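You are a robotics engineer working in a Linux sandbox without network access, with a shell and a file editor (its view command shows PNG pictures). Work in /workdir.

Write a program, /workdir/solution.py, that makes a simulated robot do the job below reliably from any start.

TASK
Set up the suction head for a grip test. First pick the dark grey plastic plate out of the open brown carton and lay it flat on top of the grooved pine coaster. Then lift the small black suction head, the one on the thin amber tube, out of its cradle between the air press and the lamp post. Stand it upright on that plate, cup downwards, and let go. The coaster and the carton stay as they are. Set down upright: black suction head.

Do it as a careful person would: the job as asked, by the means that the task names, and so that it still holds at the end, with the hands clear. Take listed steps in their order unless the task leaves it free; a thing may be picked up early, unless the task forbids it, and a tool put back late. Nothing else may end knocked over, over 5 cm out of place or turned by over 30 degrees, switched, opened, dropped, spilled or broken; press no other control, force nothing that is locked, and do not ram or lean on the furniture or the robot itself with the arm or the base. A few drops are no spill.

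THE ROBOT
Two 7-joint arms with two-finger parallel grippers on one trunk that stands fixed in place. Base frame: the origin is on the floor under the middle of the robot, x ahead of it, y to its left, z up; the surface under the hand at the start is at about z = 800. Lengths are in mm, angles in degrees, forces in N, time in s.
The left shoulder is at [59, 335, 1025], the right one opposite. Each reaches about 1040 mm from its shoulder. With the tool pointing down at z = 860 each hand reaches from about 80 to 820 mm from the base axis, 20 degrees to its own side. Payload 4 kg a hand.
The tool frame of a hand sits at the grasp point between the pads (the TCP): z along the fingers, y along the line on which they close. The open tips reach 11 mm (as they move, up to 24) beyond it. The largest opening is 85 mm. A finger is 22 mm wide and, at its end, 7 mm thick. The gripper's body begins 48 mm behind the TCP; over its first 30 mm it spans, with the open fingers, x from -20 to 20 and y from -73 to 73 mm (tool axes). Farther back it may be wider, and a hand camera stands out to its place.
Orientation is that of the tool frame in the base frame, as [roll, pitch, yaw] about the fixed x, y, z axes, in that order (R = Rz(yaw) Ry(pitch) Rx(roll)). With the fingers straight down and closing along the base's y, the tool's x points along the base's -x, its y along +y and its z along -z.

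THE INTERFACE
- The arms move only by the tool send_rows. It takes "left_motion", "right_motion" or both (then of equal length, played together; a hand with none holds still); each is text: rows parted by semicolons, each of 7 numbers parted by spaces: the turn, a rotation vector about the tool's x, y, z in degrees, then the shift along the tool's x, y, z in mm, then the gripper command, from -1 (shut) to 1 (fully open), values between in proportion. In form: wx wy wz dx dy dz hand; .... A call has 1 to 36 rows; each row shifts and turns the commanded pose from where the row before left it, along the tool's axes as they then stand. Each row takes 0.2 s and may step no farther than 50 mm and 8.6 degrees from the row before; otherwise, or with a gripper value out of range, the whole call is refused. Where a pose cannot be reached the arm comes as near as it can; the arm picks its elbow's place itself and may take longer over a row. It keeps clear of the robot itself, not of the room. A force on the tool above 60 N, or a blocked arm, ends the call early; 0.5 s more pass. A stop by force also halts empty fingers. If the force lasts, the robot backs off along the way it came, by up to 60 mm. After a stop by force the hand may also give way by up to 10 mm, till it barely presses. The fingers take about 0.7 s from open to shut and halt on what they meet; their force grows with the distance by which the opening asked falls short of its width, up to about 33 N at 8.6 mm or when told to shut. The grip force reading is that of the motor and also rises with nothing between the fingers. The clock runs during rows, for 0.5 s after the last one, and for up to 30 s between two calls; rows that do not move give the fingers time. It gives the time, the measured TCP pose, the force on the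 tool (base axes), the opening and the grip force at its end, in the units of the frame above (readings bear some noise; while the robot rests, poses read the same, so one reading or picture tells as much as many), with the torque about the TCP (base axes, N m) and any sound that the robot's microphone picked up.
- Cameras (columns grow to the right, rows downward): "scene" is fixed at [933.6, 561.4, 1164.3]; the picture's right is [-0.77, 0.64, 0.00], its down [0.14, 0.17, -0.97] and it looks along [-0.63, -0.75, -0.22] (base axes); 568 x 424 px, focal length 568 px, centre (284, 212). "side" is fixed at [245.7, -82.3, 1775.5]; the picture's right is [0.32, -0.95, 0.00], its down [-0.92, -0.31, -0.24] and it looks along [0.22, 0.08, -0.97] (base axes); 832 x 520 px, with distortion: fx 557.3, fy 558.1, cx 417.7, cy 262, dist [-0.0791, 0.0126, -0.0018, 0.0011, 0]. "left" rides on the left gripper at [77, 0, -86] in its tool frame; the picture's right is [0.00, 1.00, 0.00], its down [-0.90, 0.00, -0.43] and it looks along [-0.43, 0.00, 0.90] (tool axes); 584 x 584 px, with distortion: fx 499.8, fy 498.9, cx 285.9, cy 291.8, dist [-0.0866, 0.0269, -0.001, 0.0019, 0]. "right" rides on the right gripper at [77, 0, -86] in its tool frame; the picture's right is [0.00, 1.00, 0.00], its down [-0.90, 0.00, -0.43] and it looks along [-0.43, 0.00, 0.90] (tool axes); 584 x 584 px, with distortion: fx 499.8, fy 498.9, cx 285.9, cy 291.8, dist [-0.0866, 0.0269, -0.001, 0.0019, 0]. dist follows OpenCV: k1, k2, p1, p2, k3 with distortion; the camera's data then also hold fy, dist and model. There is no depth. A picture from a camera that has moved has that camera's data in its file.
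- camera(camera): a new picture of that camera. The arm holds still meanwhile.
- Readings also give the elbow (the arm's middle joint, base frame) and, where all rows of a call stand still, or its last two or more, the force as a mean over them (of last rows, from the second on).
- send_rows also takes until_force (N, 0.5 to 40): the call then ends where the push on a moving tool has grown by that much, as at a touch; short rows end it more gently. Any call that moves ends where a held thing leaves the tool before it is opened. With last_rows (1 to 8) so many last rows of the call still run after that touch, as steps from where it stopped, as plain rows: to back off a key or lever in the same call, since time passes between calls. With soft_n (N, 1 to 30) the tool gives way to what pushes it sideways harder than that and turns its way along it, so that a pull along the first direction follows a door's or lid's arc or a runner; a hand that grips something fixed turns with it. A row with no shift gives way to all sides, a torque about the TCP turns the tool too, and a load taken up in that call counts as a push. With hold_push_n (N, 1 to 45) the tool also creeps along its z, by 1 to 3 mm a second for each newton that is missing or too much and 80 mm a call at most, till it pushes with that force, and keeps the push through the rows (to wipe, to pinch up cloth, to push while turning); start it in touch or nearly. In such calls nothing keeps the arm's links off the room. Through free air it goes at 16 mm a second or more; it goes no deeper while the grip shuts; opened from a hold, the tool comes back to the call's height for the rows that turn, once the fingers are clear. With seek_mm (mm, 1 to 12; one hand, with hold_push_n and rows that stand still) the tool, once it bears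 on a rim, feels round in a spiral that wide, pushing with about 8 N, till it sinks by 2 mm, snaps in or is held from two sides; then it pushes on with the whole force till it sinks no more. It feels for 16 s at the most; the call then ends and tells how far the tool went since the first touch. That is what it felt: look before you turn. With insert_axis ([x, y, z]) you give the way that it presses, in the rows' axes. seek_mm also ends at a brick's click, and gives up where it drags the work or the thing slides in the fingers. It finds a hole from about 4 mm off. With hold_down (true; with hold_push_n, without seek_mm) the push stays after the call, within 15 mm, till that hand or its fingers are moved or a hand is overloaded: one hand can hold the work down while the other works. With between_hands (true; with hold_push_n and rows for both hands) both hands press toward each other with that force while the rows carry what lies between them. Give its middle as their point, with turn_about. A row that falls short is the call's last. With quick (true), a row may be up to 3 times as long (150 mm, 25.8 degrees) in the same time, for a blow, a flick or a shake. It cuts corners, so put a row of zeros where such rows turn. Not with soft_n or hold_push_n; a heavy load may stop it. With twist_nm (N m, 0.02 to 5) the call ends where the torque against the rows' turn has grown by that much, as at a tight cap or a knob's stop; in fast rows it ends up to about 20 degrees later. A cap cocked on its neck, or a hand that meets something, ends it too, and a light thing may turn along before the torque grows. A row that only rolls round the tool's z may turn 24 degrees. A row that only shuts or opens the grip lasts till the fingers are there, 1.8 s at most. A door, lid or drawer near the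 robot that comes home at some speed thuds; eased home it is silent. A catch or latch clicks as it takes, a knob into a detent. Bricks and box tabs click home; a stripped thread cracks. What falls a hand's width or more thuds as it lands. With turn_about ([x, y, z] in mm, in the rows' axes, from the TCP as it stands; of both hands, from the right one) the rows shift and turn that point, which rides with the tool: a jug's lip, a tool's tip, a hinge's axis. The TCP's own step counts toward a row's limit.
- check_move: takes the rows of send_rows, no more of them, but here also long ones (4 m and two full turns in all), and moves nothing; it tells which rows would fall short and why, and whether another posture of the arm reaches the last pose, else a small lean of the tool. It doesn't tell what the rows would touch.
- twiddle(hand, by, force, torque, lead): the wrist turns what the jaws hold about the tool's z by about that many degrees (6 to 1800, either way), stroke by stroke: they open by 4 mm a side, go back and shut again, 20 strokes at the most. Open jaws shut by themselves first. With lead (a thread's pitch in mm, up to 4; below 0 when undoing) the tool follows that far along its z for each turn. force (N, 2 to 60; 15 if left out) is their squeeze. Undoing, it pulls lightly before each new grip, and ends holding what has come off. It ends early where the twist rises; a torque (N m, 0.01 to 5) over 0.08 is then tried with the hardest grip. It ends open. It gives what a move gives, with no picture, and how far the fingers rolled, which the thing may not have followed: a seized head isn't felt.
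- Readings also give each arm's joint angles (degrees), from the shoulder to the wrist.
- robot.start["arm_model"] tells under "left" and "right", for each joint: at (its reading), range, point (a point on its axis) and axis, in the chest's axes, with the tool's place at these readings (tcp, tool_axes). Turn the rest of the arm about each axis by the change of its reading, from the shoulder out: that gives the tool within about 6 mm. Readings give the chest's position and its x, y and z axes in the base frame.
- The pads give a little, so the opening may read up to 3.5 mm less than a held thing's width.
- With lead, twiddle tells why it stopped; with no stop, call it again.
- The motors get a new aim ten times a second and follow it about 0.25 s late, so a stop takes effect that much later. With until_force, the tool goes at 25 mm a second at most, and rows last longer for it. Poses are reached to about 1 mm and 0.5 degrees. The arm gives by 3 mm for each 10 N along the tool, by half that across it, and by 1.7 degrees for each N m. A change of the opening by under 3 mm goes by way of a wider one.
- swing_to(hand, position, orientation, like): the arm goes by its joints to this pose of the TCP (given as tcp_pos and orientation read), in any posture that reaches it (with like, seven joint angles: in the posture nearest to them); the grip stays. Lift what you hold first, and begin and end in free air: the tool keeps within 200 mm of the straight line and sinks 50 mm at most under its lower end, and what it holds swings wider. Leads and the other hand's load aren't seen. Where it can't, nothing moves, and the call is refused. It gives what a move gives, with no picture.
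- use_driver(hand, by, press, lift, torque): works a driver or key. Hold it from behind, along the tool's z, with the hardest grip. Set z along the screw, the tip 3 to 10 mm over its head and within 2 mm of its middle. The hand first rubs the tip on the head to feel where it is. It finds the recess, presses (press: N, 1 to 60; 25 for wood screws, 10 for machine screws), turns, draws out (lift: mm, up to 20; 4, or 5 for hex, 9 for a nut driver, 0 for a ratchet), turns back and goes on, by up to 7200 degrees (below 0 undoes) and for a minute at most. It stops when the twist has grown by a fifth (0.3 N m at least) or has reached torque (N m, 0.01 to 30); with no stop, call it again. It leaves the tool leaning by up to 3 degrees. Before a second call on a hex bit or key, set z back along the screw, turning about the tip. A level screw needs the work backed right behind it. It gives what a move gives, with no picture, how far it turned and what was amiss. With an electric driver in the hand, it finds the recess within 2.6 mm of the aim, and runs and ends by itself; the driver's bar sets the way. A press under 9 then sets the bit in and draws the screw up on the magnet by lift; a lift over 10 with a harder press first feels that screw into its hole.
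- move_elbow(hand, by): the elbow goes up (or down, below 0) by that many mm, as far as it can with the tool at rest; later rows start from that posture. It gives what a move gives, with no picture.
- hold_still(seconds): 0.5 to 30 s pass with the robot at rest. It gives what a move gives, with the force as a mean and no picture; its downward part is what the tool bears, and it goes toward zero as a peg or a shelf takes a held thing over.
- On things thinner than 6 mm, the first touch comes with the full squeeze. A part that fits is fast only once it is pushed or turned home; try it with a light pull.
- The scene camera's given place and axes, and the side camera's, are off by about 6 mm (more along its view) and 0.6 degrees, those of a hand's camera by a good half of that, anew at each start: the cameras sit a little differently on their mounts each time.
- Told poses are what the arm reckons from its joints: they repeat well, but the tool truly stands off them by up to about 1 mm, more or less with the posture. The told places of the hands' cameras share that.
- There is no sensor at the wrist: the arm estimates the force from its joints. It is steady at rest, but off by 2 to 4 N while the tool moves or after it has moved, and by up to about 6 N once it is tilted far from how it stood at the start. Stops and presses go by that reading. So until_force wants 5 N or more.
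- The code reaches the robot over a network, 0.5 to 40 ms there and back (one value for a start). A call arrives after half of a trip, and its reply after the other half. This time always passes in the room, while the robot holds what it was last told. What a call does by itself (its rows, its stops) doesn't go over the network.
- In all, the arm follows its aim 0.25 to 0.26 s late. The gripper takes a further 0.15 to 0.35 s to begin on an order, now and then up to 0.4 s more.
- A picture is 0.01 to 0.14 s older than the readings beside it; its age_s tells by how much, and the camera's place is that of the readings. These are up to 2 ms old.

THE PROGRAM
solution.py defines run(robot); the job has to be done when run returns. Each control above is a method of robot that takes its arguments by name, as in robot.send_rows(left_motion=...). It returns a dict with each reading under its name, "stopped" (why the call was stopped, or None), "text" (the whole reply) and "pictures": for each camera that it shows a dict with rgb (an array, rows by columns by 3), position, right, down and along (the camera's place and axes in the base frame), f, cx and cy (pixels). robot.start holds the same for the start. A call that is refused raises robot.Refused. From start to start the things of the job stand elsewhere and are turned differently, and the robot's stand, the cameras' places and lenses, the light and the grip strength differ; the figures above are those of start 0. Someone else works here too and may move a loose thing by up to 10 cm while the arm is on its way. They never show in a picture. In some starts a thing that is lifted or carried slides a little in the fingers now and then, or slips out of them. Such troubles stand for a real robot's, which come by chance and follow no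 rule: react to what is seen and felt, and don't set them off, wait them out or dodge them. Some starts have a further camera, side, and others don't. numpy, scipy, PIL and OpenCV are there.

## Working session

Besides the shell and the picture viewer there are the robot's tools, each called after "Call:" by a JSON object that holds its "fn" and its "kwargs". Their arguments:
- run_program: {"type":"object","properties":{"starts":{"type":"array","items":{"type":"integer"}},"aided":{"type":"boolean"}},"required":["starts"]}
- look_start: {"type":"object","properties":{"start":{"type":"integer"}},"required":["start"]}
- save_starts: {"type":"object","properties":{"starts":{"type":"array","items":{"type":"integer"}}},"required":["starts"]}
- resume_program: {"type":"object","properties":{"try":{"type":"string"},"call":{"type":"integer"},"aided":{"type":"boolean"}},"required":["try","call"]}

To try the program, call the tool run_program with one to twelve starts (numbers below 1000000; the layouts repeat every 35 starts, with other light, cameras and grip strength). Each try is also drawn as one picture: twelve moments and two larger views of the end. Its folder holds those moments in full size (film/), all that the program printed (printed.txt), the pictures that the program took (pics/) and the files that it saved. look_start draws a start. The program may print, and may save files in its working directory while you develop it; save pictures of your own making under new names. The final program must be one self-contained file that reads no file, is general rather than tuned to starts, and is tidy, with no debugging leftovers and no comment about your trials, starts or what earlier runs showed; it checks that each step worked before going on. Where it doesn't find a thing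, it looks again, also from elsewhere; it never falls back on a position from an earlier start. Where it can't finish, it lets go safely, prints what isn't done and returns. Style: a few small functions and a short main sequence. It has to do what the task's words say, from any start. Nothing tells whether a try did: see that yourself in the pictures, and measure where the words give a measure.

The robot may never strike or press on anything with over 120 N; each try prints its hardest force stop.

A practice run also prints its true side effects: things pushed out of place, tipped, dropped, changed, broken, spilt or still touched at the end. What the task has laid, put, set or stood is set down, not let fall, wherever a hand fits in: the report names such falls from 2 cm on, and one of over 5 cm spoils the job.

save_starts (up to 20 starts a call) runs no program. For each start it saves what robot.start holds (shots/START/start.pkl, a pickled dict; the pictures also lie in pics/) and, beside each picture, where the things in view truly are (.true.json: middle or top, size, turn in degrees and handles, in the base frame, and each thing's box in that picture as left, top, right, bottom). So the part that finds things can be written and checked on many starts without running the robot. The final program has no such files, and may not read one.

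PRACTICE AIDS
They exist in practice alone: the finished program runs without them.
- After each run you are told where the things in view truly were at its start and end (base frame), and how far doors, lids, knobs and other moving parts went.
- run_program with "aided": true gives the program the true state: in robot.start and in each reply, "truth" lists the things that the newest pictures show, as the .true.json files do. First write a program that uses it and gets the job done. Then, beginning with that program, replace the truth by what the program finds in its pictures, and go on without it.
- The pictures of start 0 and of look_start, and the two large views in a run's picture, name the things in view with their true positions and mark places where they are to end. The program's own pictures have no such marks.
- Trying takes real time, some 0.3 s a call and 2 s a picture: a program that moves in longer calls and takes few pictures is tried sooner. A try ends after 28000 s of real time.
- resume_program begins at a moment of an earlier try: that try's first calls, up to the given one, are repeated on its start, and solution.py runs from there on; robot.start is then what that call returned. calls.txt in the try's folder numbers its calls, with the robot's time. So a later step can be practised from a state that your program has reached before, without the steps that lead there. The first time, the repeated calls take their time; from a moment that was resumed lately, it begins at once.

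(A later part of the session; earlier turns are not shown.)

Call:
{"fn": "run_program", "kwargs": {"starts": [0,1,2,3,4,5,6,7,8,9,10,11], "aided": true}}

```text
start 0: the program ran to its end; ended at 95 s after 62 calls; force stops 0; side effects: none; picture: runs/013_start0/film.png
truly, at the start (base frame, mm): grey plastic plate middle [354.0, 95.0, 811.0], turned -90.0 degrees; grooved pine coaster middle [669.0, -115.0, 864.0], turned -90.0 degrees; black suction head middle [653.0, -245.0, 885.0], turned -90.0 degrees; pine blank middle [572.0, 297.0, 834.0], turned -88.0 degrees; pine blank middle [571.0, 297.0, 822.0], turned -88.0 degrees; pine blank middle [572.0, 297.0, 810.0], turned -90.0 degrees; press platen middle [651.0, 7.0, 946.0], slid to -0.0 (shut 0.0, open 70.0); blue parts box middle [570.0, 355.0, 822.0], turned -90.0 degrees; pine blank middle [569.0, 412.0, 834.0], turned -89.0 degrees; coaster carton middle [354.0, 95.0, 822.0], turned -90.0 degrees; clamp pad middle [527.0, -84.0, 830.0], slid to -0.0 (shut 0.0, open 30.0); pine blank middle [571.0, 414.0, 822.0], turned -91.0 degrees; blue glue dauber middle [690.0, 295.0, 826.0], turned -80.0 degrees; pine blank middle [570.0, 412.0, 810.0], turned -88.0 degrees; short grey plastic strip middle [534.0, -368.0, 808.0], turned -90.0 degrees; transfer pusher middle [681.0, -219.0, 873.0], slid to -0.0 (shut 0.0, open 122.0)
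truly, at the end (base frame, mm): grey plastic plate middle [671.0, -114.0, 877.0], turned 180.0 degrees; grooved pine coaster middle [670.0, -115.0, 864.0], turned -90.0 degrees; black suction head middle [682.0, -122.0, 908.0], turned -35.0 degrees; press platen middle [651.0, 7.0, 946.0], slid to -0.0 (shut 0.0, open 70.0); clamp pad middle [527.0, -84.0, 830.0], slid to -0.0 (shut 0.0, open 30.0); transfer pusher middle [681.0, -219.0, 873.0], slid to -0.0 (shut 0.0, open 122.0); cork scrap middle [627.0, -339.0, 879.0], turned -90.0 degrees; coaster carton middle [354.0, 95.0, 822.0], turned -90.0 degrees; pine blank middle [569.0, 412.0, 834.0], turned -89.0 degrees; pine blank middle [571.0, 414.0, 822.0], turned -91.0 degrees; cork pad middle [565.0, 565.0, 811.0], turned -90.0 degrees; pine blank middle [570.0, 412.0, 810.0], turned -88.0 degrees; cork pad middle [566.0, 563.0, 808.0], turned -93.0 degrees; cork pad middle [566.0, 566.0, 805.0], turned -88.0 degrees; green cork tray middle [565.0, 565.0, 809.0], turned -90.0 degrees; blue parts box middle [570.0, 355.0, 822.0], turned -90.0 degrees
truly, parts that move: press platen slides from 0 (shut) to 70 (open) mm: -0 at the start, -0 to -0 on the way, -0 at the end; clamp pad slides from 0 (shut) to 30 (open) mm: -0 at the start, -0 to -0 on the way, -0 at the end; transfer pusher slides from 0 (shut) to 122 (open) mm: -0 at the start, -0 to -0 on the way, -0 at the end; fittings drawer slides from 0 (shut) to 340 (open) mm: 0 at the start, 0 to 0 on the way, 0 at the end; packing drawer slides from 0 (shut) to 340 (open) mm: 0 at the start, 0 to 0 on the way, 0 at the end; feeder pusher slides from 0 (shut) to 106 (open) mm: -0 at the start, -0 to -0 on the way, -0 at the end
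DEV drop 0 p [354.0, 91.1, 853.3, 179.9, -9.8, 89.8]
Trouble: the right hand's move fell short (the held thing left).
Done: the suction head stands on the plate.

start 1: the program ran to its end; ended at 98 s after 62 calls; force stops 0; side effects: none; picture: runs/013_start1/film.png
truly, at the start (base frame, mm): grey plastic plate middle [411.0, 145.0, 811.0], turned -90.0 degrees; grooved pine coaster middle [719.0, -65.0, 864.0], turned -90.0 degrees; black suction head middle [703.0, -195.0, 885.0], turned -90.0 degrees; clamp pad middle [577.0, -34.0, 830.0], slid to -0.0 (shut 0.0, open 30.0); cork scrap middle [657.0, -288.0, 879.0], turned -90.0 degrees; cork scrap middle [677.0, -289.0, 879.0], turned -90.0 degrees; short grey plastic strip middle [591.0, -318.0, 808.0], turned -90.0 degrees; coaster carton middle [411.0, 145.0, 822.0], turned -90.0 degrees; clear acrylic offcut middle [494.0, -304.0, 755.0], turned -108.0 degrees; transfer pusher middle [731.0, -169.0, 873.0], slid to -0.0 (shut 0.0, open 122.0); press platen middle [701.0, 57.0, 946.0], slid to -0.0 (shut 0.0, open 70.0); long grey plastic bar middle [591.0, -381.0, 809.0], turned -90.0 degrees; pine blank middle [622.0, 347.0, 834.0], turned -88.0 degrees; pine blank middle [621.0, 347.0, 822.0], turned -88.0 degrees; pine blank middle [622.0, 347.0, 810.0], turned -90.0 degrees
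truly, at the end (base frame, mm): grey plastic plate middle [722.0, -64.0, 877.0], turned -180.0 degrees; grooved pine coaster middle [719.0, -65.0, 864.0], turned -90.0 degrees; black suction head middle [734.0, -72.0, 908.0], turned -37.0 degrees; press platen middle [701.0, 57.0, 946.0], slid to -0.0 (shut 0.0, open 70.0); clamp pad middle [577.0, -34.0, 830.0], slid to -0.0 (shut 0.0, open 30.0); transfer pusher middle [731.0, -169.0, 873.0], slid to -0.0 (shut 0.0, open 122.0); cork scrap middle [657.0, -288.0, 879.0], turned -90.0 degrees; cork scrap middle [677.0, -289.0, 879.0], turned -90.0 degrees; coaster carton middle [411.0, 145.0, 822.0], turned -90.0 degrees; short grey plastic strip middle [591.0, -318.0, 808.0], turned -90.0 degrees; pine blank middle [619.0, 462.0, 834.0], turned -89.0 degrees; clear acrylic offcut middle [494.0, -304.0, 755.0], turned -108.0 degrees; pine blank middle [621.0, 464.0, 822.0], turned -91.0 degrees; long grey plastic bar middle [591.0, -381.0, 809.0], turned -90.0 degrees; pine blank middle [620.0, 462.0, 810.0], turned -88.0 degrees; pine blank middle [622.0, 347.0, 834.0], turned -88.0 degrees
truly, parts that move: clamp pad slides from 0 (shut) to 30 (open) mm: -0 at the start, -0 to -0 on the way, -0 at the end; transfer pusher slides from 0 (shut) to 122 (open) mm: -0 at the start, -0 to -0 on the way, -0 at the end; press platen slides from 0 (shut) to 70 (open) mm: -0 at the start, -0 to -0 on the way, -0 at the end
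DEV drop 1 p [410.9, 140.0, 889.2, 179.9, -9.7, 90.2]
Trouble: the right hand's move fell short (the held thing left).
Done: the suction head stands on the plate.

start 2: the program ran to its end; ended at 101 s after 59 calls; force stops 0; side effects: pvc plate was dropped, not set down; picture: runs/013_start2/film.png
truly, at the start (base frame, mm): grey plastic plate middle [357.0, 95.0, 811.0], turned -90.0 degrees; grooved pine coaster middle [669.0, -115.0, 864.0], turned -90.0 degrees; black suction head middle [653.0, -245.0, 885.0], turned -90.0 degrees; coaster carton middle [357.0, 95.0, 822.0], turned -90.0 degrees; pine blank middle [572.0, 297.0, 834.0], turned -88.0 degrees; press platen middle [651.0, 7.0, 946.0], slid to -0.0 (shut 0.0, open 70.0); cork scrap middle [607.0, -338.0, 879.0], turned -90.0 degrees; pine blank middle [571.0, 297.0, 822.0], turned -88.0 degrees; clamp pad middle [527.0, -84.0, 830.0], slid to -0.0 (shut 0.0, open 30.0); pine blank middle [572.0, 297.0, 810.0], turned -90.0 degrees; cork scrap middle [627.0, -339.0, 879.0], turned -90.0 degrees; short grey plastic strip middle [537.0, -368.0, 808.0], turned -90.0 degrees; blue parts box middle [570.0, 355.0, 822.0], turned -90.0 degrees; transfer pusher middle [681.0, -219.0, 873.0], slid to -0.0 (shut 0.0, open 122.0); clear acrylic offcut middle [444.0, -354.0, 755.0], turned -108.0 degrees; pine blank middle [569.0, 412.0, 834.0], turned -89.0 degrees
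truly, at the end (base frame, mm): grey plastic plate middle [375.0, 90.0, 811.0], turned -94.0 degrees; grooved pine coaster middle [669.0, -115.0, 864.0], turned -90.0 degrees; black suction head middle [653.0, -245.0, 885.0], turned -90.0 degrees; coaster carton middle [358.0, 95.0, 822.0], turned -90.0 degrees; clamp pad middle [527.0, -84.0, 830.0], slid to -0.0 (shut 0.0, open 30.0); press platen middle [651.0, 7.0, 946.0], slid to -0.0 (shut 0.0, open 70.0); pine blank middle [572.0, 297.0, 834.0], turned -88.0 degrees; pine blank middle [571.0, 297.0, 822.0], turned -88.0 degrees; pine blank middle [572.0, 297.0, 810.0], turned -90.0 degrees; blue parts box middle [570.0, 355.0, 822.0], turned -90.0 degrees; pine blank middle [569.0, 412.0, 834.0], turned -89.0 degrees; blue glue dauber middle [690.0, 295.0, 826.0], turned -80.0 degrees; pine blank middle [571.0, 414.0, 822.0], turned -91.0 degrees; pine blank middle [570.0, 412.0, 810.0], turned -88.0 degrees; cork pad middle [565.0, 565.0, 811.0], turned -90.0 degrees; cork pad middle [566.0, 563.0, 808.0], turned -93.0 degrees
truly, parts that move: press platen slides from 0 (shut) to 70 (open) mm: -0 at the start, -0 to -0 on the way, -0 at the end; clamp pad slides from 0 (shut) to 30 (open) mm: -0 at the start, -0 to -0 on the way, -0 at the end; transfer pusher slides from 0 (shut) to 122 (open) mm: -0 at the start, -0 to -0 on the way, -0 at the end
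DEV drop 2 p [368.9, 46.3, 888.8, -179.6, -10.2, 76.7]
Trouble: the right hand's move fell short (the held thing left).
Trouble: the fingers do not get round the plate.
Trouble: the fingers do not get round the plate.
Trouble: the fingers do not get round the plate.
Trouble: the fingers do not get round the plate.
Stopped: the fingers do not get round the plate.
Not done: the plate is not laid on the coaster and the suction head is not stood on the plate.

start 3: the program ran to its end; ended at 101 s after 67 calls; force stops 0; side effects: none; picture: runs/013_start3/film.png
truly, at the start (base frame, mm): grey plastic plate middle [356.0, 145.0, 811.0], turned -90.0 degrees; grooved pine coaster middle [669.0, -65.0, 864.0], turned -90.0 degrees; black suction head middle [653.0, -195.0, 885.0], turned -90.0 degrees; press platen middle [651.0, 57.0, 946.0], slid to -0.0 (shut 0.0, open 70.0); coaster carton middle [356.0, 145.0, 822.0], turned -90.0 degrees; clamp pad middle [527.0, -34.0, 830.0], slid to -0.0 (shut 0.0, open 30.0); cork scrap middle [607.0, -288.0, 879.0], turned -90.0 degrees; pine blank middle [572.0, 347.0, 834.0], turned -88.0 degrees; pine blank middle [571.0, 347.0, 822.0], turned -88.0 degrees; cork scrap middle [627.0, -289.0, 879.0], turned -90.0 degrees; short grey plastic strip middle [536.0, -318.0, 808.0], turned -90.0 degrees; clear acrylic offcut middle [444.0, -304.0, 755.0], turned -108.0 degrees; pine blank middle [572.0, 347.0, 810.0], turned -90.0 degrees; transfer pusher middle [681.0, -169.0, 873.0], slid to -0.0 (shut 0.0, open 122.0); long grey plastic bar middle [536.0, -381.0, 809.0], turned -90.0 degrees; blue parts box middle [570.0, 405.0, 822.0], turned -90.0 degrees
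truly, at the end (base frame, mm): grey plastic plate middle [669.0, -64.0, 877.0], turned -180.0 degrees; grooved pine coaster middle [669.0, -65.0, 864.0], turned -90.0 degrees; black suction head middle [681.0, -73.0, 908.0], turned -35.0 degrees; press platen middle [651.0, 57.0, 946.0], slid to -0.0 (shut 0.0, open 70.0); clamp pad middle [527.0, -34.0, 830.0], slid to -0.0 (shut 0.0, open 30.0); transfer pusher middle [681.0, -169.0, 873.0], slid to -0.0 (shut 0.0, open 122.0); cork scrap middle [607.0, -288.0, 879.0], turned -90.0 degrees; cork scrap middle [627.0, -289.0, 879.0], turned -90.0 degrees; pine blank middle [569.0, 462.0, 834.0], turned -89.0 degrees; short grey plastic strip middle [536.0, -318.0, 808.0], turned -90.0 degrees; pine blank middle [571.0, 464.0, 822.0], turned -91.0 degrees; coaster carton middle [356.0, 145.0, 822.0], turned -90.0 degrees; pine blank middle [570.0, 462.0, 810.0], turned -88.0 degrees; pine blank middle [572.0, 347.0, 834.0], turned -88.0 degrees; blue parts box middle [570.0, 405.0, 822.0], turned -90.0 degrees; pine blank middle [571.0, 347.0, 822.0], turned -88.0 degrees
truly, parts that move: press platen slides from 0 (shut) to 70 (open) mm: -0 at the start, -0 to -0 on the way, -0 at the end; clamp pad slides from 0 (shut) to 30 (open) mm: -0 at the start, -0 to -0 on the way, -0 at the end; transfer pusher slides from 0 (shut) to 122 (open) mm: -0 at the start, -0 to -0 on the way, -0 at the end
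DEV drop 3 p [391.3, 29.5, 890.4, 180.0, -10.1, 56.4]
Trouble: the right hand's move fell short (the held thing left).
Done: the suction head stands on the plate.

start 4: the program ran to its end; ended at 119 s after 75 calls; force stops 0; side effects: none; picture: runs/013_start4/film.png
truly, at the start (base frame, mm): grey plastic plate middle [361.0, 45.0, 811.0], turned -90.0 degrees; grooved pine coaster middle [669.0, -165.0, 864.0], turned -90.0 degrees; black suction head middle [653.0, -295.0, 885.0], turned -90.0 degrees; press platen middle [651.0, -43.0, 946.0], slid to -0.0 (shut 0.0, open 70.0); coaster carton middle [361.0, 45.0, 822.0], turned -90.0 degrees; clamp pad middle [527.0, -134.0, 830.0], slid to -0.0 (shut 0.0, open 30.0); cork scrap middle [607.0, -388.0, 879.0], turned -90.0 degrees; pine blank middle [572.0, 247.0, 834.0], turned -88.0 degrees; pine blank middle [571.0, 247.0, 822.0], turned -88.0 degrees; cork scrap middle [627.0, -389.0, 879.0], turned -90.0 degrees; pine blank middle [572.0, 247.0, 810.0], turned -90.0 degrees; short grey plastic strip middle [541.0, -418.0, 808.0], turned -90.0 degrees; clear acrylic offcut middle [444.0, -404.0, 755.0], turned -108.0 degrees; transfer pusher middle [681.0, -269.0, 873.0], slid to -0.0 (shut 0.0, open 122.0); blue parts box middle [570.0, 305.0, 822.0], turned -90.0 degrees; long grey plastic bar middle [541.0, -481.0, 809.0], turned -90.0 degrees
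truly, at the end (base frame, mm): grey plastic plate middle [671.0, -163.0, 877.0], turned 180.0 degrees; grooved pine coaster middle [669.0, -164.0, 864.0], turned -90.0 degrees; black suction head middle [681.0, -170.0, 908.0], turned -35.0 degrees; press platen middle [651.0, -43.0, 946.0], slid to -0.0 (shut 0.0, open 70.0); clamp pad middle [527.0, -134.0, 830.0], slid to -0.0 (shut 0.0, open 30.0); transfer pusher middle [681.0, -269.0, 873.0], slid to -0.0 (shut 0.0, open 122.0); coaster carton middle [362.0, 45.0, 822.0], turned -90.0 degrees; cork scrap middle [607.0, -388.0, 879.0], turned -90.0 degrees; cork scrap middle [627.0, -389.0, 879.0], turned -90.0 degrees; pine blank middle [569.0, 362.0, 834.0], turned -89.0 degrees; cork pad middle [565.0, 515.0, 811.0], turned -90.0 degrees; cork pad middle [566.0, 513.0, 808.0], turned -93.0 degrees; green cork tray middle [565.0, 515.0, 809.0], turned -90.0 degrees; pine blank middle [571.0, 364.0, 822.0], turned -91.0 degrees; pine blank middle [570.0, 362.0, 810.0], turned -88.0 degrees; pine blank middle [572.0, 247.0, 834.0], turned -88.0 degrees
truly, parts that move: press platen slides from 0 (shut) to 70 (open) mm: -0 at the start, -0 to -0 on the way, -0 at the end; clamp pad slides from 0 (shut) to 30 (open) mm: -0 at the start, -0 to -0 on the way, -0 at the end; transfer pusher slides from 0 (shut) to 122 (open) mm: -0 at the start, -0 to -0 on the way, -0 at the end
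DEV drop 4 p [667.2, -161.5, 917.0, 180.0, -10.1, -0.2]
Trouble: the plate is not between the fingers.
Done: the suction head stands on the plate.

start 5: the program ran to its end; ended at 89 s after 66 calls; force stops 0; side effects: none; picture: runs/013_start5/film.png
truly, at the start (base frame, mm): grey plastic plate middle [357.0, 145.0, 811.0], turned -90.0 degrees; grooved pine coaster middle [669.0, -65.0, 864.0], turned -90.0 degrees; black suction head middle [653.0, -195.0, 885.0], turned -90.0 degrees; coaster carton middle [357.0, 145.0, 822.0], turned -90.0 degrees; press platen middle [651.0, 57.0, 946.0], slid to -0.0 (shut 0.0, open 70.0); pine blank middle [572.0, 347.0, 834.0], turned -88.0 degrees; pine blank middle [571.0, 347.0, 822.0], turned -88.0 degrees; clamp pad middle [527.0, -34.0, 830.0], slid to -0.0 (shut 0.0, open 30.0); pine blank middle [572.0, 347.0, 810.0], turned -90.0 degrees; cork scrap middle [607.0, -288.0, 879.0], turned -90.0 degrees; blue parts box middle [570.0, 405.0, 822.0], turned -90.0 degrees; cork scrap middle [627.0, -289.0, 879.0], turned -90.0 degrees; pine blank middle [569.0, 462.0, 834.0], turned -89.0 degrees; short grey plastic strip middle [537.0, -318.0, 808.0], turned -90.0 degrees; transfer pusher middle [681.0, -169.0, 873.0], slid to -0.0 (shut 0.0, open 122.0); pine blank middle [571.0, 464.0, 822.0], turned -91.0 degrees
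truly, at the end (base frame, mm): grey plastic plate middle [675.0, -94.0, 877.0], turned 179.0 degrees; grooved pine coaster middle [670.0, -72.0, 864.0], turned -90.0 degrees; black suction head middle [653.0, -195.0, 885.0], turned -90.0 degrees; press platen middle [651.0, 57.0, 946.0], slid to -0.0 (shut 0.0, open 70.0); clamp pad middle [527.0, -34.0, 830.0], slid to -0.0 (shut 0.0, open 30.0); transfer pusher middle [681.0, -169.0, 873.0], slid to -0.0 (shut 0.0, open 122.0); cork scrap middle [607.0, -288.0, 879.0], turned -90.0 degrees; cork scrap middle [627.0, -289.0, 879.0], turned -90.0 degrees; pine blank middle [569.0, 462.0, 834.0], turned -89.0 degrees; coaster carton middle [357.0, 145.0, 822.0], turned -90.0 degrees; pine blank middle [571.0, 464.0, 822.0], turned -91.0 degrees; short grey plastic strip middle [537.0, -318.0, 808.0], turned -90.0 degrees; pine blank middle [570.0, 462.0, 810.0], turned -88.0 degrees; pine blank middle [572.0, 347.0, 834.0], turned -88.0 degrees; blue parts box middle [570.0, 405.0, 822.0], turned -90.0 degrees; pine blank middle [571.0, 347.0, 822.0], turned -88.0 degrees
truly, parts that move: press platen slides from 0 (shut) to 70 (open) mm: -0 at the start, -0 to -0 on the way, -0 at the end; clamp pad slides from 0 (shut) to 30 (open) mm: -0 at the start, -0 to -0 on the way, -0 at the end; transfer pusher slides from 0 (shut) to 122 (open) mm: -0 at the start, -0 to -0 on the way, -0 at the end
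DEV drop 5 p [667.0, -65.2, 963.2, 179.9, -10.0, 0.3]
Trouble: the right hand's move fell short (the held thing left).
Trouble: the plate is not between the fingers.
Trouble: the coaster is nowhere to be seen.
Trouble: the coaster is nowhere to be seen.
Trouble: the coaster is nowhere to be seen.
Stopped: the coaster is nowhere to be seen.
Not done: the plate is not laid on the coaster and the suction head is not stood on the plate.

start 6: the program ran to its end; ended at 98 s after 64 calls; force stops 0; side effects: none; picture: runs/013_start6/film.png
truly, at the start (base frame, mm): grey plastic plate middle [360.0, 45.0, 811.0], turned -90.0 degrees; grooved pine coaster middle [669.0, -165.0, 864.0], turned -90.0 degrees; black suction head middle [653.0, -295.0, 885.0], turned -90.0 degrees; press platen middle [651.0, -43.0, 946.0], slid to -0.0 (shut 0.0, open 70.0); coaster carton middle [360.0, 45.0, 822.0], turned -90.0 degrees; pine blank middle [572.0, 247.0, 834.0], turned -88.0 degrees; pine blank middle [571.0, 247.0, 822.0], turned -88.0 degrees; pine blank middle [572.0, 247.0, 810.0], turned -90.0 degrees; clamp pad middle [527.0, -134.0, 830.0], slid to -0.0 (shut 0.0, open 30.0); blue parts box middle [570.0, 305.0, 822.0], turned -90.0 degrees; cork scrap middle [607.0, -388.0, 879.0], turned -90.0 degrees; pine blank middle [569.0, 362.0, 834.0], turned -89.0 degrees; blue glue dauber middle [690.0, 245.0, 826.0], turned -80.0 degrees; cork scrap middle [627.0, -389.0, 879.0], turned -90.0 degrees; pine blank middle [571.0, 364.0, 822.0], turned -91.0 degrees; pine blank middle [570.0, 362.0, 810.0], turned -88.0 degrees
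truly, at the end (base frame, mm): grey plastic plate middle [670.0, -162.0, 877.0], turned -180.0 degrees; grooved pine coaster middle [669.0, -165.0, 864.0], turned -90.0 degrees; black suction head middle [682.0, -169.0, 908.0], turned -35.0 degrees; press platen middle [651.0, -43.0, 946.0], slid to -0.0 (shut 0.0, open 70.0); clamp pad middle [527.0, -134.0, 830.0], slid to -0.0 (shut 0.0, open 30.0); transfer pusher middle [681.0, -269.0, 873.0], slid to -0.0 (shut 0.0, open 122.0); coaster carton middle [360.0, 45.0, 822.0], turned -90.0 degrees; cork scrap middle [607.0, -388.0, 879.0], turned -90.0 degrees; cork scrap middle [627.0, -389.0, 879.0], turned -90.0 degrees; pine blank middle [569.0, 362.0, 834.0], turned -89.0 degrees; cork pad middle [565.0, 515.0, 811.0], turned -90.0 degrees; cork pad middle [566.0, 513.0, 808.0], turned -93.0 degrees; green cork tray middle [565.0, 515.0, 809.0], turned -90.0 degrees; pine blank middle [571.0, 364.0, 822.0], turned -91.0 degrees; pine blank middle [570.0, 362.0, 810.0], turned -88.0 degrees
truly, parts that move: press platen slides from 0 (shut) to 70 (open) mm: -0 at the start, -0 to -0 on the way, -0 at the end; clamp pad slides from 0 (shut) to 30 (open) mm: -0 at the start, -0 to -0 on the way, -0 at the end; transfer pusher slides from 0 (shut) to 122 (open) mm: -0 at the start, -0 to -0 on the way, -0 at the end; fittings drawer slides from 0 (shut) to 340 (open) mm: 0 at the start, 0 to 0 on the way, 0 at the end
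DEV drop 6 s [653.0, -277.6, 930.8, 179.9, -13.7, -89.4]
Trouble: the right hand's move fell short (the held thing left).
Done: the suction head stands on the plate.

start 7: the program ran to its end; ended at 97 s after 80 calls; force stops 0; side effects: suction head tipped; picture: runs/013_start7/film.png
truly, at the start (base frame, mm): grey plastic plate middle [363.0, 95.0, 811.0], turned -90.0 degrees; grooved pine coaster middle [669.0, -115.0, 864.0], turned -90.0 degrees; black suction head middle [653.0, -245.0, 885.0], turned -90.0 degrees; clamp pad middle [527.0, -84.0, 830.0], slid to -0.0 (shut 0.0, open 30.0); coaster carton middle [363.0, 95.0, 822.0], turned -90.0 degrees; press platen middle [651.0, 7.0, 946.0], slid to -0.0 (shut 0.0, open 70.0); cork scrap middle [607.0, -338.0, 879.0], turned -90.0 degrees; transfer pusher middle [681.0, -219.0, 873.0], slid to -0.0 (shut 0.0, open 122.0); pine blank middle [572.0, 297.0, 834.0], turned -88.0 degrees; cork scrap middle [627.0, -339.0, 879.0], turned -90.0 degrees; pine blank middle [571.0, 297.0, 822.0], turned -88.0 degrees; pine blank middle [572.0, 297.0, 810.0], turned -90.0 degrees; short grey plastic strip middle [543.0, -368.0, 808.0], turned -90.0 degrees; clear acrylic offcut middle [444.0, -354.0, 755.0], turned -108.0 degrees; blue parts box middle [570.0, 355.0, 822.0], turned -90.0 degrees; long grey plastic bar middle [543.0, -431.0, 809.0], turned -90.0 degrees
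truly, at the end (base frame, mm): grey plastic plate middle [672.0, -114.0, 877.0], turned 180.0 degrees; grooved pine coaster middle [669.0, -115.0, 864.0], turned -90.0 degrees; black suction head middle [658.0, -266.0, 871.0], turned 15.0 degrees; press platen middle [651.0, 7.0, 946.0], slid to -0.0 (shut 0.0, open 70.0); transfer pusher middle [681.0, -219.0, 873.0], slid to -0.0 (shut 0.0, open 122.0); clamp pad middle [527.0, -84.0, 830.0], slid to -0.0 (shut 0.0, open 30.0); cork scrap middle [607.0, -338.0, 879.0], turned -90.0 degrees; cork scrap middle [627.0, -339.0, 879.0], turned -90.0 degrees; amber vacuum tube middle [810.0, -278.0, 831.0]; short grey plastic strip middle [543.0, -368.0, 808.0], turned -90.0 degrees; coaster carton middle [363.0, 95.0, 822.0], turned -90.0 degrees; long grey plastic bar middle [543.0, -431.0, 809.0], turned -90.0 degrees; thin grey plastic shim middle [898.0, 75.0, 857.0], turned -90.0 degrees; pine blank middle [862.0, -365.0, 855.0], turned -90.0 degrees; pine blank middle [569.0, 412.0, 834.0], turned -89.0 degrees; pine blank middle [571.0, 414.0, 822.0], turned -91.0 degrees
truly, parts that move: clamp pad slides from 0 (shut) to 30 (open) mm: -0 at the start, -0 to -0 on the way, -0 at the end; press platen slides from 0 (shut) to 70 (open) mm: -0 at the start, -0 to -0 on the way, -0 at the end; transfer pusher slides from 0 (shut) to 122 (open) mm: -0 at the start, -0 to -0 on the way, -0 at the end
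DEV drop 7 s [652.3, -231.6, 948.2, 179.9, -14.4, -89.3]
Trouble: the right hand's move fell short (the held thing left).
Trouble: the suction head is nowhere to be seen.
Trouble: the suction head is nowhere to be seen.
Trouble: the suction head is nowhere to be seen.
Trouble: the suction head is nowhere to be seen.
Stopped: the suction head is nowhere to be seen.
Not done: the suction head is not stood on the plate.

start 8: the program ran to its end; ended at 97 s after 75 calls; force stops 0; side effects: suction head tipped; suction head was dropped, not set down; picture: runs/013_start8/film.png
truly, at the start (base frame, mm): grey plastic plate middle [355.0, 95.0, 811.0], turned -90.0 degrees; grooved pine coaster middle [669.0, -115.0, 864.0], turned -90.0 degrees; black suction head middle [653.0, -245.0, 885.0], turned -90.0 degrees; clamp pad middle [527.0, -84.0, 830.0], slid to -0.0 (shut 0.0, open 30.0); cork scrap middle [607.0, -338.0, 879.0], turned -90.0 degrees; press platen middle [651.0, 7.0, 946.0], slid to -0.0 (shut 0.0, open 70.0); cork scrap middle [627.0, -339.0, 879.0], turned -90.0 degrees; transfer pusher middle [681.0, -219.0, 873.0], slid to -0.0 (shut 0.0, open 122.0); coaster carton middle [355.0, 95.0, 822.0], turned -90.0 degrees; short grey plastic strip middle [535.0, -368.0, 808.0], turned -90.0 degrees; pine blank middle [572.0, 297.0, 834.0], turned -88.0 degrees; pine blank middle [571.0, 297.0, 822.0], turned -88.0 degrees; clear acrylic offcut middle [444.0, -354.0, 755.0], turned -108.0 degrees; pine blank middle [572.0, 297.0, 810.0], turned -90.0 degrees; long grey plastic bar middle [535.0, -431.0, 809.0], turned -90.0 degrees; blue parts box middle [570.0, 355.0, 822.0], turned -90.0 degrees
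truly, at the end (base frame, mm): grey plastic plate middle [670.0, -116.0, 877.0], turned 180.0 degrees; grooved pine coaster middle [669.0, -115.0, 864.0], turned -90.0 degrees; black suction head middle [724.0, -246.0, 808.0], turned 143.0 degrees; press platen middle [651.0, 7.0, 946.0], slid to -0.0 (shut 0.0, open 70.0); transfer pusher middle [681.0, -219.0, 873.0], slid to -0.0 (shut 0.0, open 122.0); clamp pad middle [527.0, -84.0, 830.0], slid to -0.0 (shut 0.0, open 30.0); cork scrap middle [607.0, -338.0, 879.0], turned -90.0 degrees; cork scrap middle [627.0, -339.0, 879.0], turned -90.0 degrees; short grey plastic strip middle [535.0, -368.0, 808.0], turned -90.0 degrees; amber vacuum tube middle [823.0, -252.0, 812.0]; long grey plastic bar middle [535.0, -431.0, 809.0], turned -90.0 degrees; coaster carton middle [355.0, 95.0, 822.0], turned -90.0 degrees; thin grey plastic shim middle [898.0, 75.0, 857.0], turned -90.0 degrees; pine blank middle [569.0, 412.0, 834.0], turned -89.0 degrees; pine blank middle [571.0, 414.0, 822.0], turned -91.0 degrees; cork pad middle [565.0, 565.0, 811.0], turned -90.0 degrees
truly, parts that move: clamp pad slides from 0 (shut) to 30 (open) mm: -0 at the start, -0 to -0 on the way, -0 at the end; press platen slides from 0 (shut) to 70 (open) mm: -0 at the start, -0 to -0 on the way, -0 at the end; transfer pusher slides from 0 (shut) to 122 (open) mm: -0 at the start, -0 to -0 on the way, -0 at the end
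DEV drop 8 s [651.3, -230.5, 964.6, 180.0, -14.2, -90.0]
Trouble: the right hand's move fell short (the held thing left).
Trouble: the suction head is nowhere to be seen.
Trouble: the suction head is nowhere to be seen.
Trouble: the suction head is nowhere to be seen.
Trouble: the suction head is nowhere to be seen.
Stopped: the suction head is nowhere to be seen.
Not done: the suction head is not stood on the plate.

start 9: the program ran to its end; ended at 100 s after 78 calls; force stops 0; side effects: suction head tipped; suction head was dropped, not set down; picture: runs/013_start9/film.png
truly, at the start (base frame, mm): grey plastic plate middle [365.0, 95.0, 811.0], turned -90.0 degrees; grooved pine coaster middle [669.0, -115.0, 864.0], turned -90.0 degrees; black suction head middle [653.0, -245.0, 885.0], turned -90.0 degrees; clamp pad middle [527.0, -84.0, 830.0], slid to -0.0 (shut 0.0, open 30.0); press platen middle [651.0, 7.0, 946.0], slid to -0.0 (shut 0.0, open 70.0); cork scrap middle [607.0, -338.0, 879.0], turned -90.0 degrees; coaster carton middle [365.0, 95.0, 822.0], turned -90.0 degrees; cork scrap middle [627.0, -339.0, 879.0], turned -90.0 degrees; transfer pusher middle [681.0, -219.0, 873.0], slid to -0.0 (shut 0.0, open 122.0); pine blank middle [572.0, 297.0, 834.0], turned -88.0 degrees; pine blank middle [571.0, 297.0, 822.0], turned -88.0 degrees; pine blank middle [572.0, 297.0, 810.0], turned -90.0 degrees; short grey plastic strip middle [545.0, -368.0, 808.0], turned -90.0 degrees; blue parts box middle [570.0, 355.0, 822.0], turned -90.0 degrees; clear acrylic offcut middle [444.0, -354.0, 755.0], turned -108.0 degrees; pine blank middle [569.0, 412.0, 834.0], turned -89.0 degrees
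truly, at the end (base frame, mm): grey plastic plate middle [671.0, -114.0, 877.0], turned 180.0 degrees; grooved pine coaster middle [669.0, -115.0, 864.0], turned -90.0 degrees; black suction head middle [765.0, -123.0, 811.0], turned -178.0 degrees; press platen middle [651.0, 7.0, 946.0], slid to -0.0 (shut 0.0, open 70.0); transfer pusher middle [681.0, -219.0, 873.0], slid to -0.0 (shut 0.0, open 122.0); clamp pad middle [527.0, -84.0, 830.0], slid to -0.0 (shut 0.0, open 30.0); cork scrap middle [607.0, -338.0, 879.0], turned -90.0 degrees; cork scrap middle [627.0, -339.0, 879.0], turned -90.0 degrees; short grey plastic strip middle [545.0, -368.0, 808.0], turned -90.0 degrees; amber vacuum tube middle [856.0, -205.0, 804.0]; coaster carton middle [365.0, 95.0, 822.0], turned -90.0 degrees; long grey plastic bar middle [544.0, -432.0, 809.0], turned -90.0 degrees; clear acrylic offcut middle [444.0, -354.0, 755.0], turned -108.0 degrees; thin grey plastic shim middle [898.0, 75.0, 857.0], turned -90.0 degrees; pine blank middle [862.0, -365.0, 855.0], turned -90.0 degrees; pine blank middle [569.0, 412.0, 834.0], turned -89.0 degrees
truly, parts that move: clamp pad slides from 0 (shut) to 30 (open) mm: -0 at the start, -0 to -0 on the way, -0 at the end; press platen slides from 0 (shut) to 70 (open) mm: -0 at the start, -0 to -0 on the way, -0 at the end; transfer pusher slides from 0 (shut) to 122 (open) mm: -0 at the start, -0 to -0 on the way, -0 at the end; feeder pusher slides from 0 (shut) to 106 (open) mm: -0 at the start, -0 to -0 on the way, -0 at the end
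DEV drop 9 s [668.4, -112.0, 959.7, 180.0, -14.1, -35.3]
Trouble: the suction head is not between the fingers.
Trouble: the suction head is nowhere to be seen.
Trouble: the suction head is nowhere to be seen.
Trouble: the suction head is nowhere to be seen.
Trouble: the suction head is nowhere to be seen.
Stopped: the suction head is nowhere to be seen.
Not done: the suction head is not stood on the plate.

start 10: the program ran to its end; ended at 72 s after 49 calls; force stops 0; side effects: none; picture: runs/013_start10/film.png
truly, at the start (base frame, mm): grey plastic plate middle [416.0, 45.0, 811.0], turned -90.0 degrees; grooved pine coaster middle [719.0, -165.0, 864.0], turned -90.0 degrees; black suction head middle [703.0, -295.0, 885.0], turned -90.0 degrees; coaster carton middle [416.0, 45.0, 822.0], turned -90.0 degrees; press platen middle [701.0, -43.0, 946.0], slid to -0.0 (shut 0.0, open 70.0); clamp pad middle [577.0, -134.0, 830.0], slid to -0.0 (shut 0.0, open 30.0); pine blank middle [622.0, 247.0, 834.0], turned -88.0 degrees; pine blank middle [621.0, 247.0, 822.0], turned -88.0 degrees; pine blank middle [622.0, 247.0, 810.0], turned -90.0 degrees; cork scrap middle [657.0, -388.0, 879.0], turned -90.0 degrees; cork scrap middle [677.0, -389.0, 879.0], turned -90.0 degrees; blue parts box middle [620.0, 305.0, 822.0], turned -90.0 degrees; transfer pusher middle [731.0, -269.0, 873.0], slid to -0.0 (shut 0.0, open 122.0); pine blank middle [619.0, 362.0, 834.0], turned -89.0 degrees; short grey plastic strip middle [596.0, -418.0, 808.0], turned -90.0 degrees; clear acrylic offcut middle [494.0, -404.0, 755.0], turned -108.0 degrees
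truly, at the end (base frame, mm): grey plastic plate middle [721.0, -165.0, 877.0], turned -180.0 degrees; grooved pine coaster middle [719.0, -165.0, 864.0], turned -90.0 degrees; black suction head middle [732.0, -181.0, 908.0], turned -35.0 degrees; press platen middle [701.0, -43.0, 946.0], slid to -0.0 (shut 0.0, open 70.0); clamp pad middle [577.0, -134.0, 830.0], slid to -0.0 (shut 0.0, open 30.0); coaster carton middle [418.0, 46.0, 822.0], turned -89.0 degrees; transfer pusher middle [731.0, -269.0, 873.0], slid to -0.0 (shut 0.0, open 122.0); cork scrap middle [657.0, -388.0, 879.0], turned -90.0 degrees; cork scrap middle [677.0, -389.0, 879.0], turned -90.0 degrees; cork pad middle [615.0, 515.0, 811.0], turned -90.0 degrees; pine blank middle [619.0, 362.0, 834.0], turned -89.0 degrees; cork pad middle [616.0, 513.0, 808.0], turned -93.0 degrees; green cork tray middle [615.0, 515.0, 809.0], turned -90.0 degrees
truly, parts that move: press platen slides from 0 (shut) to 70 (open) mm: -0 at the start, -0 to -0 on the way, -0 at the end; clamp pad slides from 0 (shut) to 30 (open) mm: -0 at the start, -0 to -0 on the way, -0 at the end; transfer pusher slides from 0 (shut) to 122 (open) mm: -0 at the start, -0 to -0 on the way, -0 at the end; red swing clamp lever turns from 0 (shut) to 85 (open) degrees: 85 at the start, 85 to 85 on the way, 85 at the end
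DEV drop 10 s [719.4, -165.3, 949.1, 179.9, -13.9, -34.2]
Done: the suction head stands on the plate.

start 11: the program ran to its end; ended at 101 s after 59 calls; force stops 0; side effects: none; picture: runs/013_start11/film.png
truly, at the start (base frame, mm): grey plastic plate middle [404.0, 95.0, 811.0], turned -90.0 degrees; grooved pine coaster middle [719.0, -115.0, 864.0], turned -90.0 degrees; black suction head middle [703.0, -245.0, 885.0], turned -90.0 degrees; coaster carton middle [404.0, 95.0, 822.0], turned -90.0 degrees; clamp pad middle [577.0, -84.0, 830.0], slid to -0.0 (shut 0.0, open 30.0); press platen middle [701.0, 7.0, 946.0], slid to -0.0 (shut 0.0, open 70.0); pine blank middle [622.0, 297.0, 834.0], turned -88.0 degrees; cork scrap middle [657.0, -338.0, 879.0], turned -90.0 degrees; pine blank middle [621.0, 297.0, 822.0], turned -88.0 degrees; cork scrap middle [677.0, -339.0, 879.0], turned -90.0 degrees; pine blank middle [622.0, 297.0, 810.0], turned -90.0 degrees; transfer pusher middle [731.0, -219.0, 873.0], slid to -0.0 (shut 0.0, open 122.0); work lamp button middle [504.0, -302.0, 1541.0], slid to -0.0 (shut 0.0, open 4.0); short grey plastic strip middle [584.0, -368.0, 808.0], turned -90.0 degrees; blue parts box middle [620.0, 355.0, 822.0], turned -90.0 degrees; clear acrylic offcut middle [494.0, -354.0, 755.0], turned -108.0 degrees
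truly, at the end (base frame, mm): grey plastic plate middle [426.0, 90.0, 811.0], turned -86.0 degrees; grooved pine coaster middle [719.0, -115.0, 864.0], turned -90.0 degrees; black suction head middle [703.0, -245.0, 885.0], turned -90.0 degrees; coaster carton middle [409.0, 94.0, 822.0], turned -89.0 degrees; clamp pad middle [577.0, -84.0, 830.0], slid to -0.0 (shut 0.0, open 30.0); press platen middle [701.0, 7.0, 946.0], slid to -0.0 (shut 0.0, open 70.0); pine blank middle [622.0, 297.0, 834.0], turned -88.0 degrees; pine blank middle [621.0, 297.0, 822.0], turned -88.0 degrees; pine blank middle [622.0, 297.0, 810.0], turned -90.0 degrees; blue parts box middle [620.0, 355.0, 822.0], turned -90.0 degrees; pine blank middle [619.0, 412.0, 834.0], turned -89.0 degrees; blue glue dauber middle [740.0, 295.0, 826.0], turned -80.0 degrees; pine blank middle [621.0, 414.0, 822.0], turned -91.0 degrees; pine blank middle [620.0, 412.0, 810.0], turned -88.0 degrees; transfer pusher middle [731.0, -219.0, 873.0], slid to -0.0 (shut 0.0, open 122.0)
truly, parts that move: clamp pad slides from 0 (shut) to 30 (open) mm: -0 at the start, -0 to -0 on the way, -0 at the end; press platen slides from 0 (shut) to 70 (open) mm: -0 at the start, -0 to -0 on the way, -0 at the end; transfer pusher slides from 0 (shut) to 122 (open) mm: -0 at the start, -0 to -0 on the way, -0 at the end; work lamp button slides from 0 (shut) to 4 (open) mm: -0 at the start, -0 to -0 on the way, -0 at the end
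DEV drop 11 p [416.7, 45.6, 889.6, -179.9, -10.2, 77.1]
Trouble: the right hand's move fell short (the held thing left).
Trouble: the fingers do not get round the plate.
Trouble: the fingers do not get round the plate.
Trouble: the fingers do not get round the plate.
Trouble: the fingers do not get round the plate.
Stopped: the fingers do not get round the plate.
Not done: the plate is not laid on the coaster and the suction head is not stood on the plate.
```

```bash
cd /workdir
python lg.py -c runs/013_start10 | cut -c1-150 | head -40; python lg.py -c runs/013_start2 | cut -c1-150 | sed -n 18,45p
```

```text
== runs/013_start10
  3.0 send_ [ 406.3 -214.9 1142.5  180.     0.1  180. ] w 85.1 F [ 0.8 -0.4 -0.3]   
  4.3 send_ [ 340.4 -100.  1099.8 -179.8    0.1 -180. ] w 85.1 F [ 0.8 -1.2  0.7]   
  10.0 swing [ 380.6   59.8 1050.2  179.9   -9.9   89.9] w 85.1 F [ 0.6 -1.3  0.6]   
  10.9 send_ [ 379.8   60.5 1050.3 -180.    -9.9   90. ] w 85.1 F [ 0.3 -0.9 -0.2]   
    fit 2 fingers [ 380.4   59.8 1048.5 -180.    -9.9   90. ] 0.72 err None tilt None
  14.3 send_ [ 500.3  -85.9 1129.3 -179.7  -35.1    0.1] w 85.1 F [0.1 0.5 0.9]   
    fit 3 coaster [ 721.2 -164.9  870.     0.     0.     0.1] 0.59 err [2.2 0.1 0.  0.1] tilt 0
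  18.1 send_ [ 430.8   25.2 1049.7  180.    -9.9   90. ] w 85.1 F [-1.6 -0.9  1.2]   
    fit 4 plate [414.7  44.9 818.7   0.    0.   90.4] 0.66 err [-1.3 -0.1  0.2  0.4] tilt 0
  20.4 send_ [ 413.6   41.1  891.6 -179.9  -10.2   90.6] w 63.2 F [ 0.9  1.1 -0.1]   
    fit 5 plate [415.8  44.1 818.7   0.    0.   90. ] 0.74 err [-0.2 -0.9  0.2  0. ] tilt 0
  21.8 send_ [ 416.5   40.4  887.4 -179.6   -9.9   89.6] w 63.2 F [-1.3  0.2 -0.5]   
  24.9 send_ [416.1  41.  825.7 179.7  -9.8  90.2] w 63.2 F [-1.5 -0.6  0.7] {'until_force': 9}  
  26.7 send_ [416.1  41.  826.6 179.8  -9.9  90.2] w 50.8 F [-1.  -1.5 -0.1]   
  28.9 send_ [ 415.9   39.9  888.8 -179.8  -10.3   89.7] w 50.8 F [ 0.8 -0.4 -0.5]   
  30.6 send_ [445.9 -94.8 891.2 179.9 -10.2  50.3] w 50.8 F [-0.4  0.3 -0.5]   
    fit 6 plate [449.1 -91.4 883.1  -0.1   0.5  50.3] 0.56 err [ 0.1  0.6 -0.4  0.3] tilt 0
  33.3 send_ [ 651.6 -169.8 1014.2  179.8  -16.2    0.2] w 50.8 F [ 1.  -1.2 -1.3]   
    fit 7 coaster [ 720.7 -165.1  870.     0.     0.     0.1] 0.57 err [ 1.7 -0.1  0.   0.1] tilt 0
  35.1 send_ [ 716.6 -166.   962.5  180.    -9.9    0. ] w 50.8 F [ 0.8 -0.7 -0.5]   
  36.1 send_ [ 717.1 -164.   919.7  179.9  -10.     0.1] w 50.8 F [-0.2 -1.  -1.3]   
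  40.5 send_ [ 717.2 -165.4  892.7  179.9   -9.9    0.1] w 50.8 F [ 1.7 -0.9  1.2] {'until_force': 6} stopped in row 19 (right hand): the force on the
  42.1 send_ [ 716.8 -165.3  892.7 -179.8  -10.1    0.5] w 50.8 F [ 1.  -0.6  0.1] {'until_force': 6} stopped in row 4 (right hand): the force on the 
  43.5 send_ [ 716.8 -165.3  892.8 -179.8  -10.1    0.5] w 68.4 F [-0.7 -0.8 -0.1]   
  44.8 send_ [ 717.6 -166.3  932.7 -179.8  -10.2    0.5] w 68.4 F [-0.3 -0.7  0.6]   
  45.5 send_ [ 717.5 -166.3  966.8 -179.8  -10.1    0.5] w 68.4 F [-0.7 -0.1 -0.2]   
    fit 9 plate [ 719.9 -166.   884.7    0.     0.     0.6] 0.66 err [-1.1 -1.   0.2  0.6] tilt 0
  47.2 send_ [ 696.2 -248.8  970.7 -179.6   -6.1   -0.2] w 68.4 F [0.5 0.  1. ]   
    fit 10 suction head [ 703.4 -283.   908.     0.     0.   -89.6] 0.68 err [ 0.4 -1.   0.   0.4] tilt 0
  51.5 send_ [ 703.2 -282.5  938.7  179.8  -14.3  -89.3] w 28.4 F [ 0.1  0.5 -0.6]   
    fit 11 suction head [ 702.7 -283.5  908.     0.     0.   -89.6] 0.53 err [-0.3 -1.5  0.   0.4] tilt 0
  52.2 send_ [ 702.3 -281.6  934.6  179.8  -14.3  -89.3] w 28.4 F [0.2 1.3 0.4]   
  53.7 send_ [ 702.6 -282.5  914.1 -179.9  -14.   -89.9] w 28.4 F [-1.9 -0.1 -0.2] {'until_force': 9}  
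  55.2 send_ [ 702.6 -282.3  914.  -179.9  -13.9  -89.9] w 16.4 F [-1.7 -0.9 -0.5]   
  57.0 send_ [ 702.7 -282.2  965.4 -179.9  -13.9  -89.4] w 16.4 F [ 0.2 -1.4 -0.5]   
  59.1 send_ [ 719.7 -165.4  963.1 -179.7  -14.   -34.7] w 16.7 F [ 0.  -1.8 -0.5]   
  61.2 send_ [ 719.4 -165.3  949.1  179.9  -13.9  -34.2] w 16.4 F [ 0.5 -1.1 -0.7] {'until_force': 6}  
     TXT DEV drop 10 s [719.4, -165.3, 949.1, 179.9, -13.9, -34.2]
  62.5 send_ [ 719.4 -165.5  949.3  179.9  -13.9  -34.2] w 24.8 F [ 0.6 -1.   0. ]   
     TXT DEV drop 2 p [368.9, 46.3, 888.8, -179.6, -10.2, 76.7]
  31.7 send_ [ 369.3   46.5  889.  -180.   -10.1   76.7] w 59.2 F [-0.3 -0.1 -0.8]   
  33.6 send_ [ 369.3   46.5  889.  -180.   -10.1   76.7] w 0.0 F [-0.1 -0.3 -0.2]   
     TXT Trouble: the right hand's move fell short (the held thing left).
  34.9 send_ [ 369.3   46.5  889.  -180.   -10.1   76.7] w 12.1 F [ 0.   0.1 -0.3]   
  36.6 send_ [ 369.2   45.7  964.6 -180.   -10.1   76.7] w 12.1 F [-1.6 -0.8  1.3]   
  39.6 send_ [ 501.1  -84.4 1130.6 -180.   -35.    -0.1] w 12.1 F [-1.1  0.6  0.2]   
    fit 8 coaster [ 671.  -113.   870.     0.     0.    -0.2] 0.56 err [ 2.   2.   0.  -0.2] tilt 0
  43.6 send_ [ 381.2   77.3 1049.1  180.   -10.    89.8] w 12.1 F [ 0.2 -0.4 -0.2]   
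    fit 9 plate [372.4  89.8 818.7   0.    0.   85.5] 0.59 err [-0.6 -0.2  0.2  0.5] tilt 0
    fit 9 plate [372.7  88.7 820.2   5.7  -6.1  85.1] 0.59 err [-0.3 -1.3  1.7  0.1] tilt 0
  47.4 send_ [ 372.4   85.9  891.5 -179.8  -10.    85.5] w 62.9 F [-0.2  0.   3.1]   
    fit 10 plate [372.9  89.2 818.7   0.    0.   85.5] 0.68 err [-0.1 -0.8  0.2  0.5] tilt 0
  48.8 send_ [372.1  86.2 887.3 179.8  -9.7  85.5] w 62.9 F [0.3 1.2 1.7]   
  51.1 send_ [372.   86.6 857.3 179.4  -9.9  85.4] w 63.2 F [0.  0.9 2. ] {'until_force': 9} stopped in row 9 (right hand): the force on the tool chan
     TXT Trouble: the fingers do not get round the plate.
  53.2 send_ [372.8  86.  964.9 179.9 -10.2  85.3] w 62.9 F [0.4 0.5 0.2]   
  56.3 send_ [ 500.5  -84.7 1130.   179.9  -34.7    0.5] w 62.9 F [-1.4 -0.2  0.4]   
    fit 11 coaster [ 670.1 -113.2  870.     0.     0.    -0.1] 0.57 err [ 1.1  1.8  0.  -0.1] tilt 0
  60.1 send_ [ 381.6   77.8 1049.4  179.8  -10.    89.8] w 62.9 F [0.2 1.9 0.5]   
    fit 12 plate [373.   89.2 818.7   0.    0.   85.9] 0.6 err [-1.  -0.8  0.2  0.9] tilt 0
    fit 12 plate [373.1  89.1 819.2   7.6  -2.2  85.3] 0.6 err [-0.9 -0.9  0.7  0.3] tilt 0
  63.4 send_ [ 372.9   85.6  891.2 -179.9   -9.9   86. ] w 62.9 F [ 0.  -0.8  0.5]   
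    fit 13 plate [373.2  89.2 818.7   0.    0.   85.9] 0.67 err [-0.8 -0.8  0.2  0.9] tilt 0
  64.8 send_ [ 372.9   86.2  886.9 -180.   -10.    85.5] w 62.9 F [-0.2 -0.4  1.5]   
  67.1 send_ [373.   85.7 857.1 179.4 -10.3  85.9] w 62.9 F [-2.   0.2  3.2] {'until_force': 9} stopped in row 9 (right hand): the force on the tool c
     TXT Trouble: the fingers do not get round the plate.
  69.2 send_ [373.4  86.1 965.5 179.8 -10.   85.9] w 62.9 F [-0.9  0.2 -1.1]   
```

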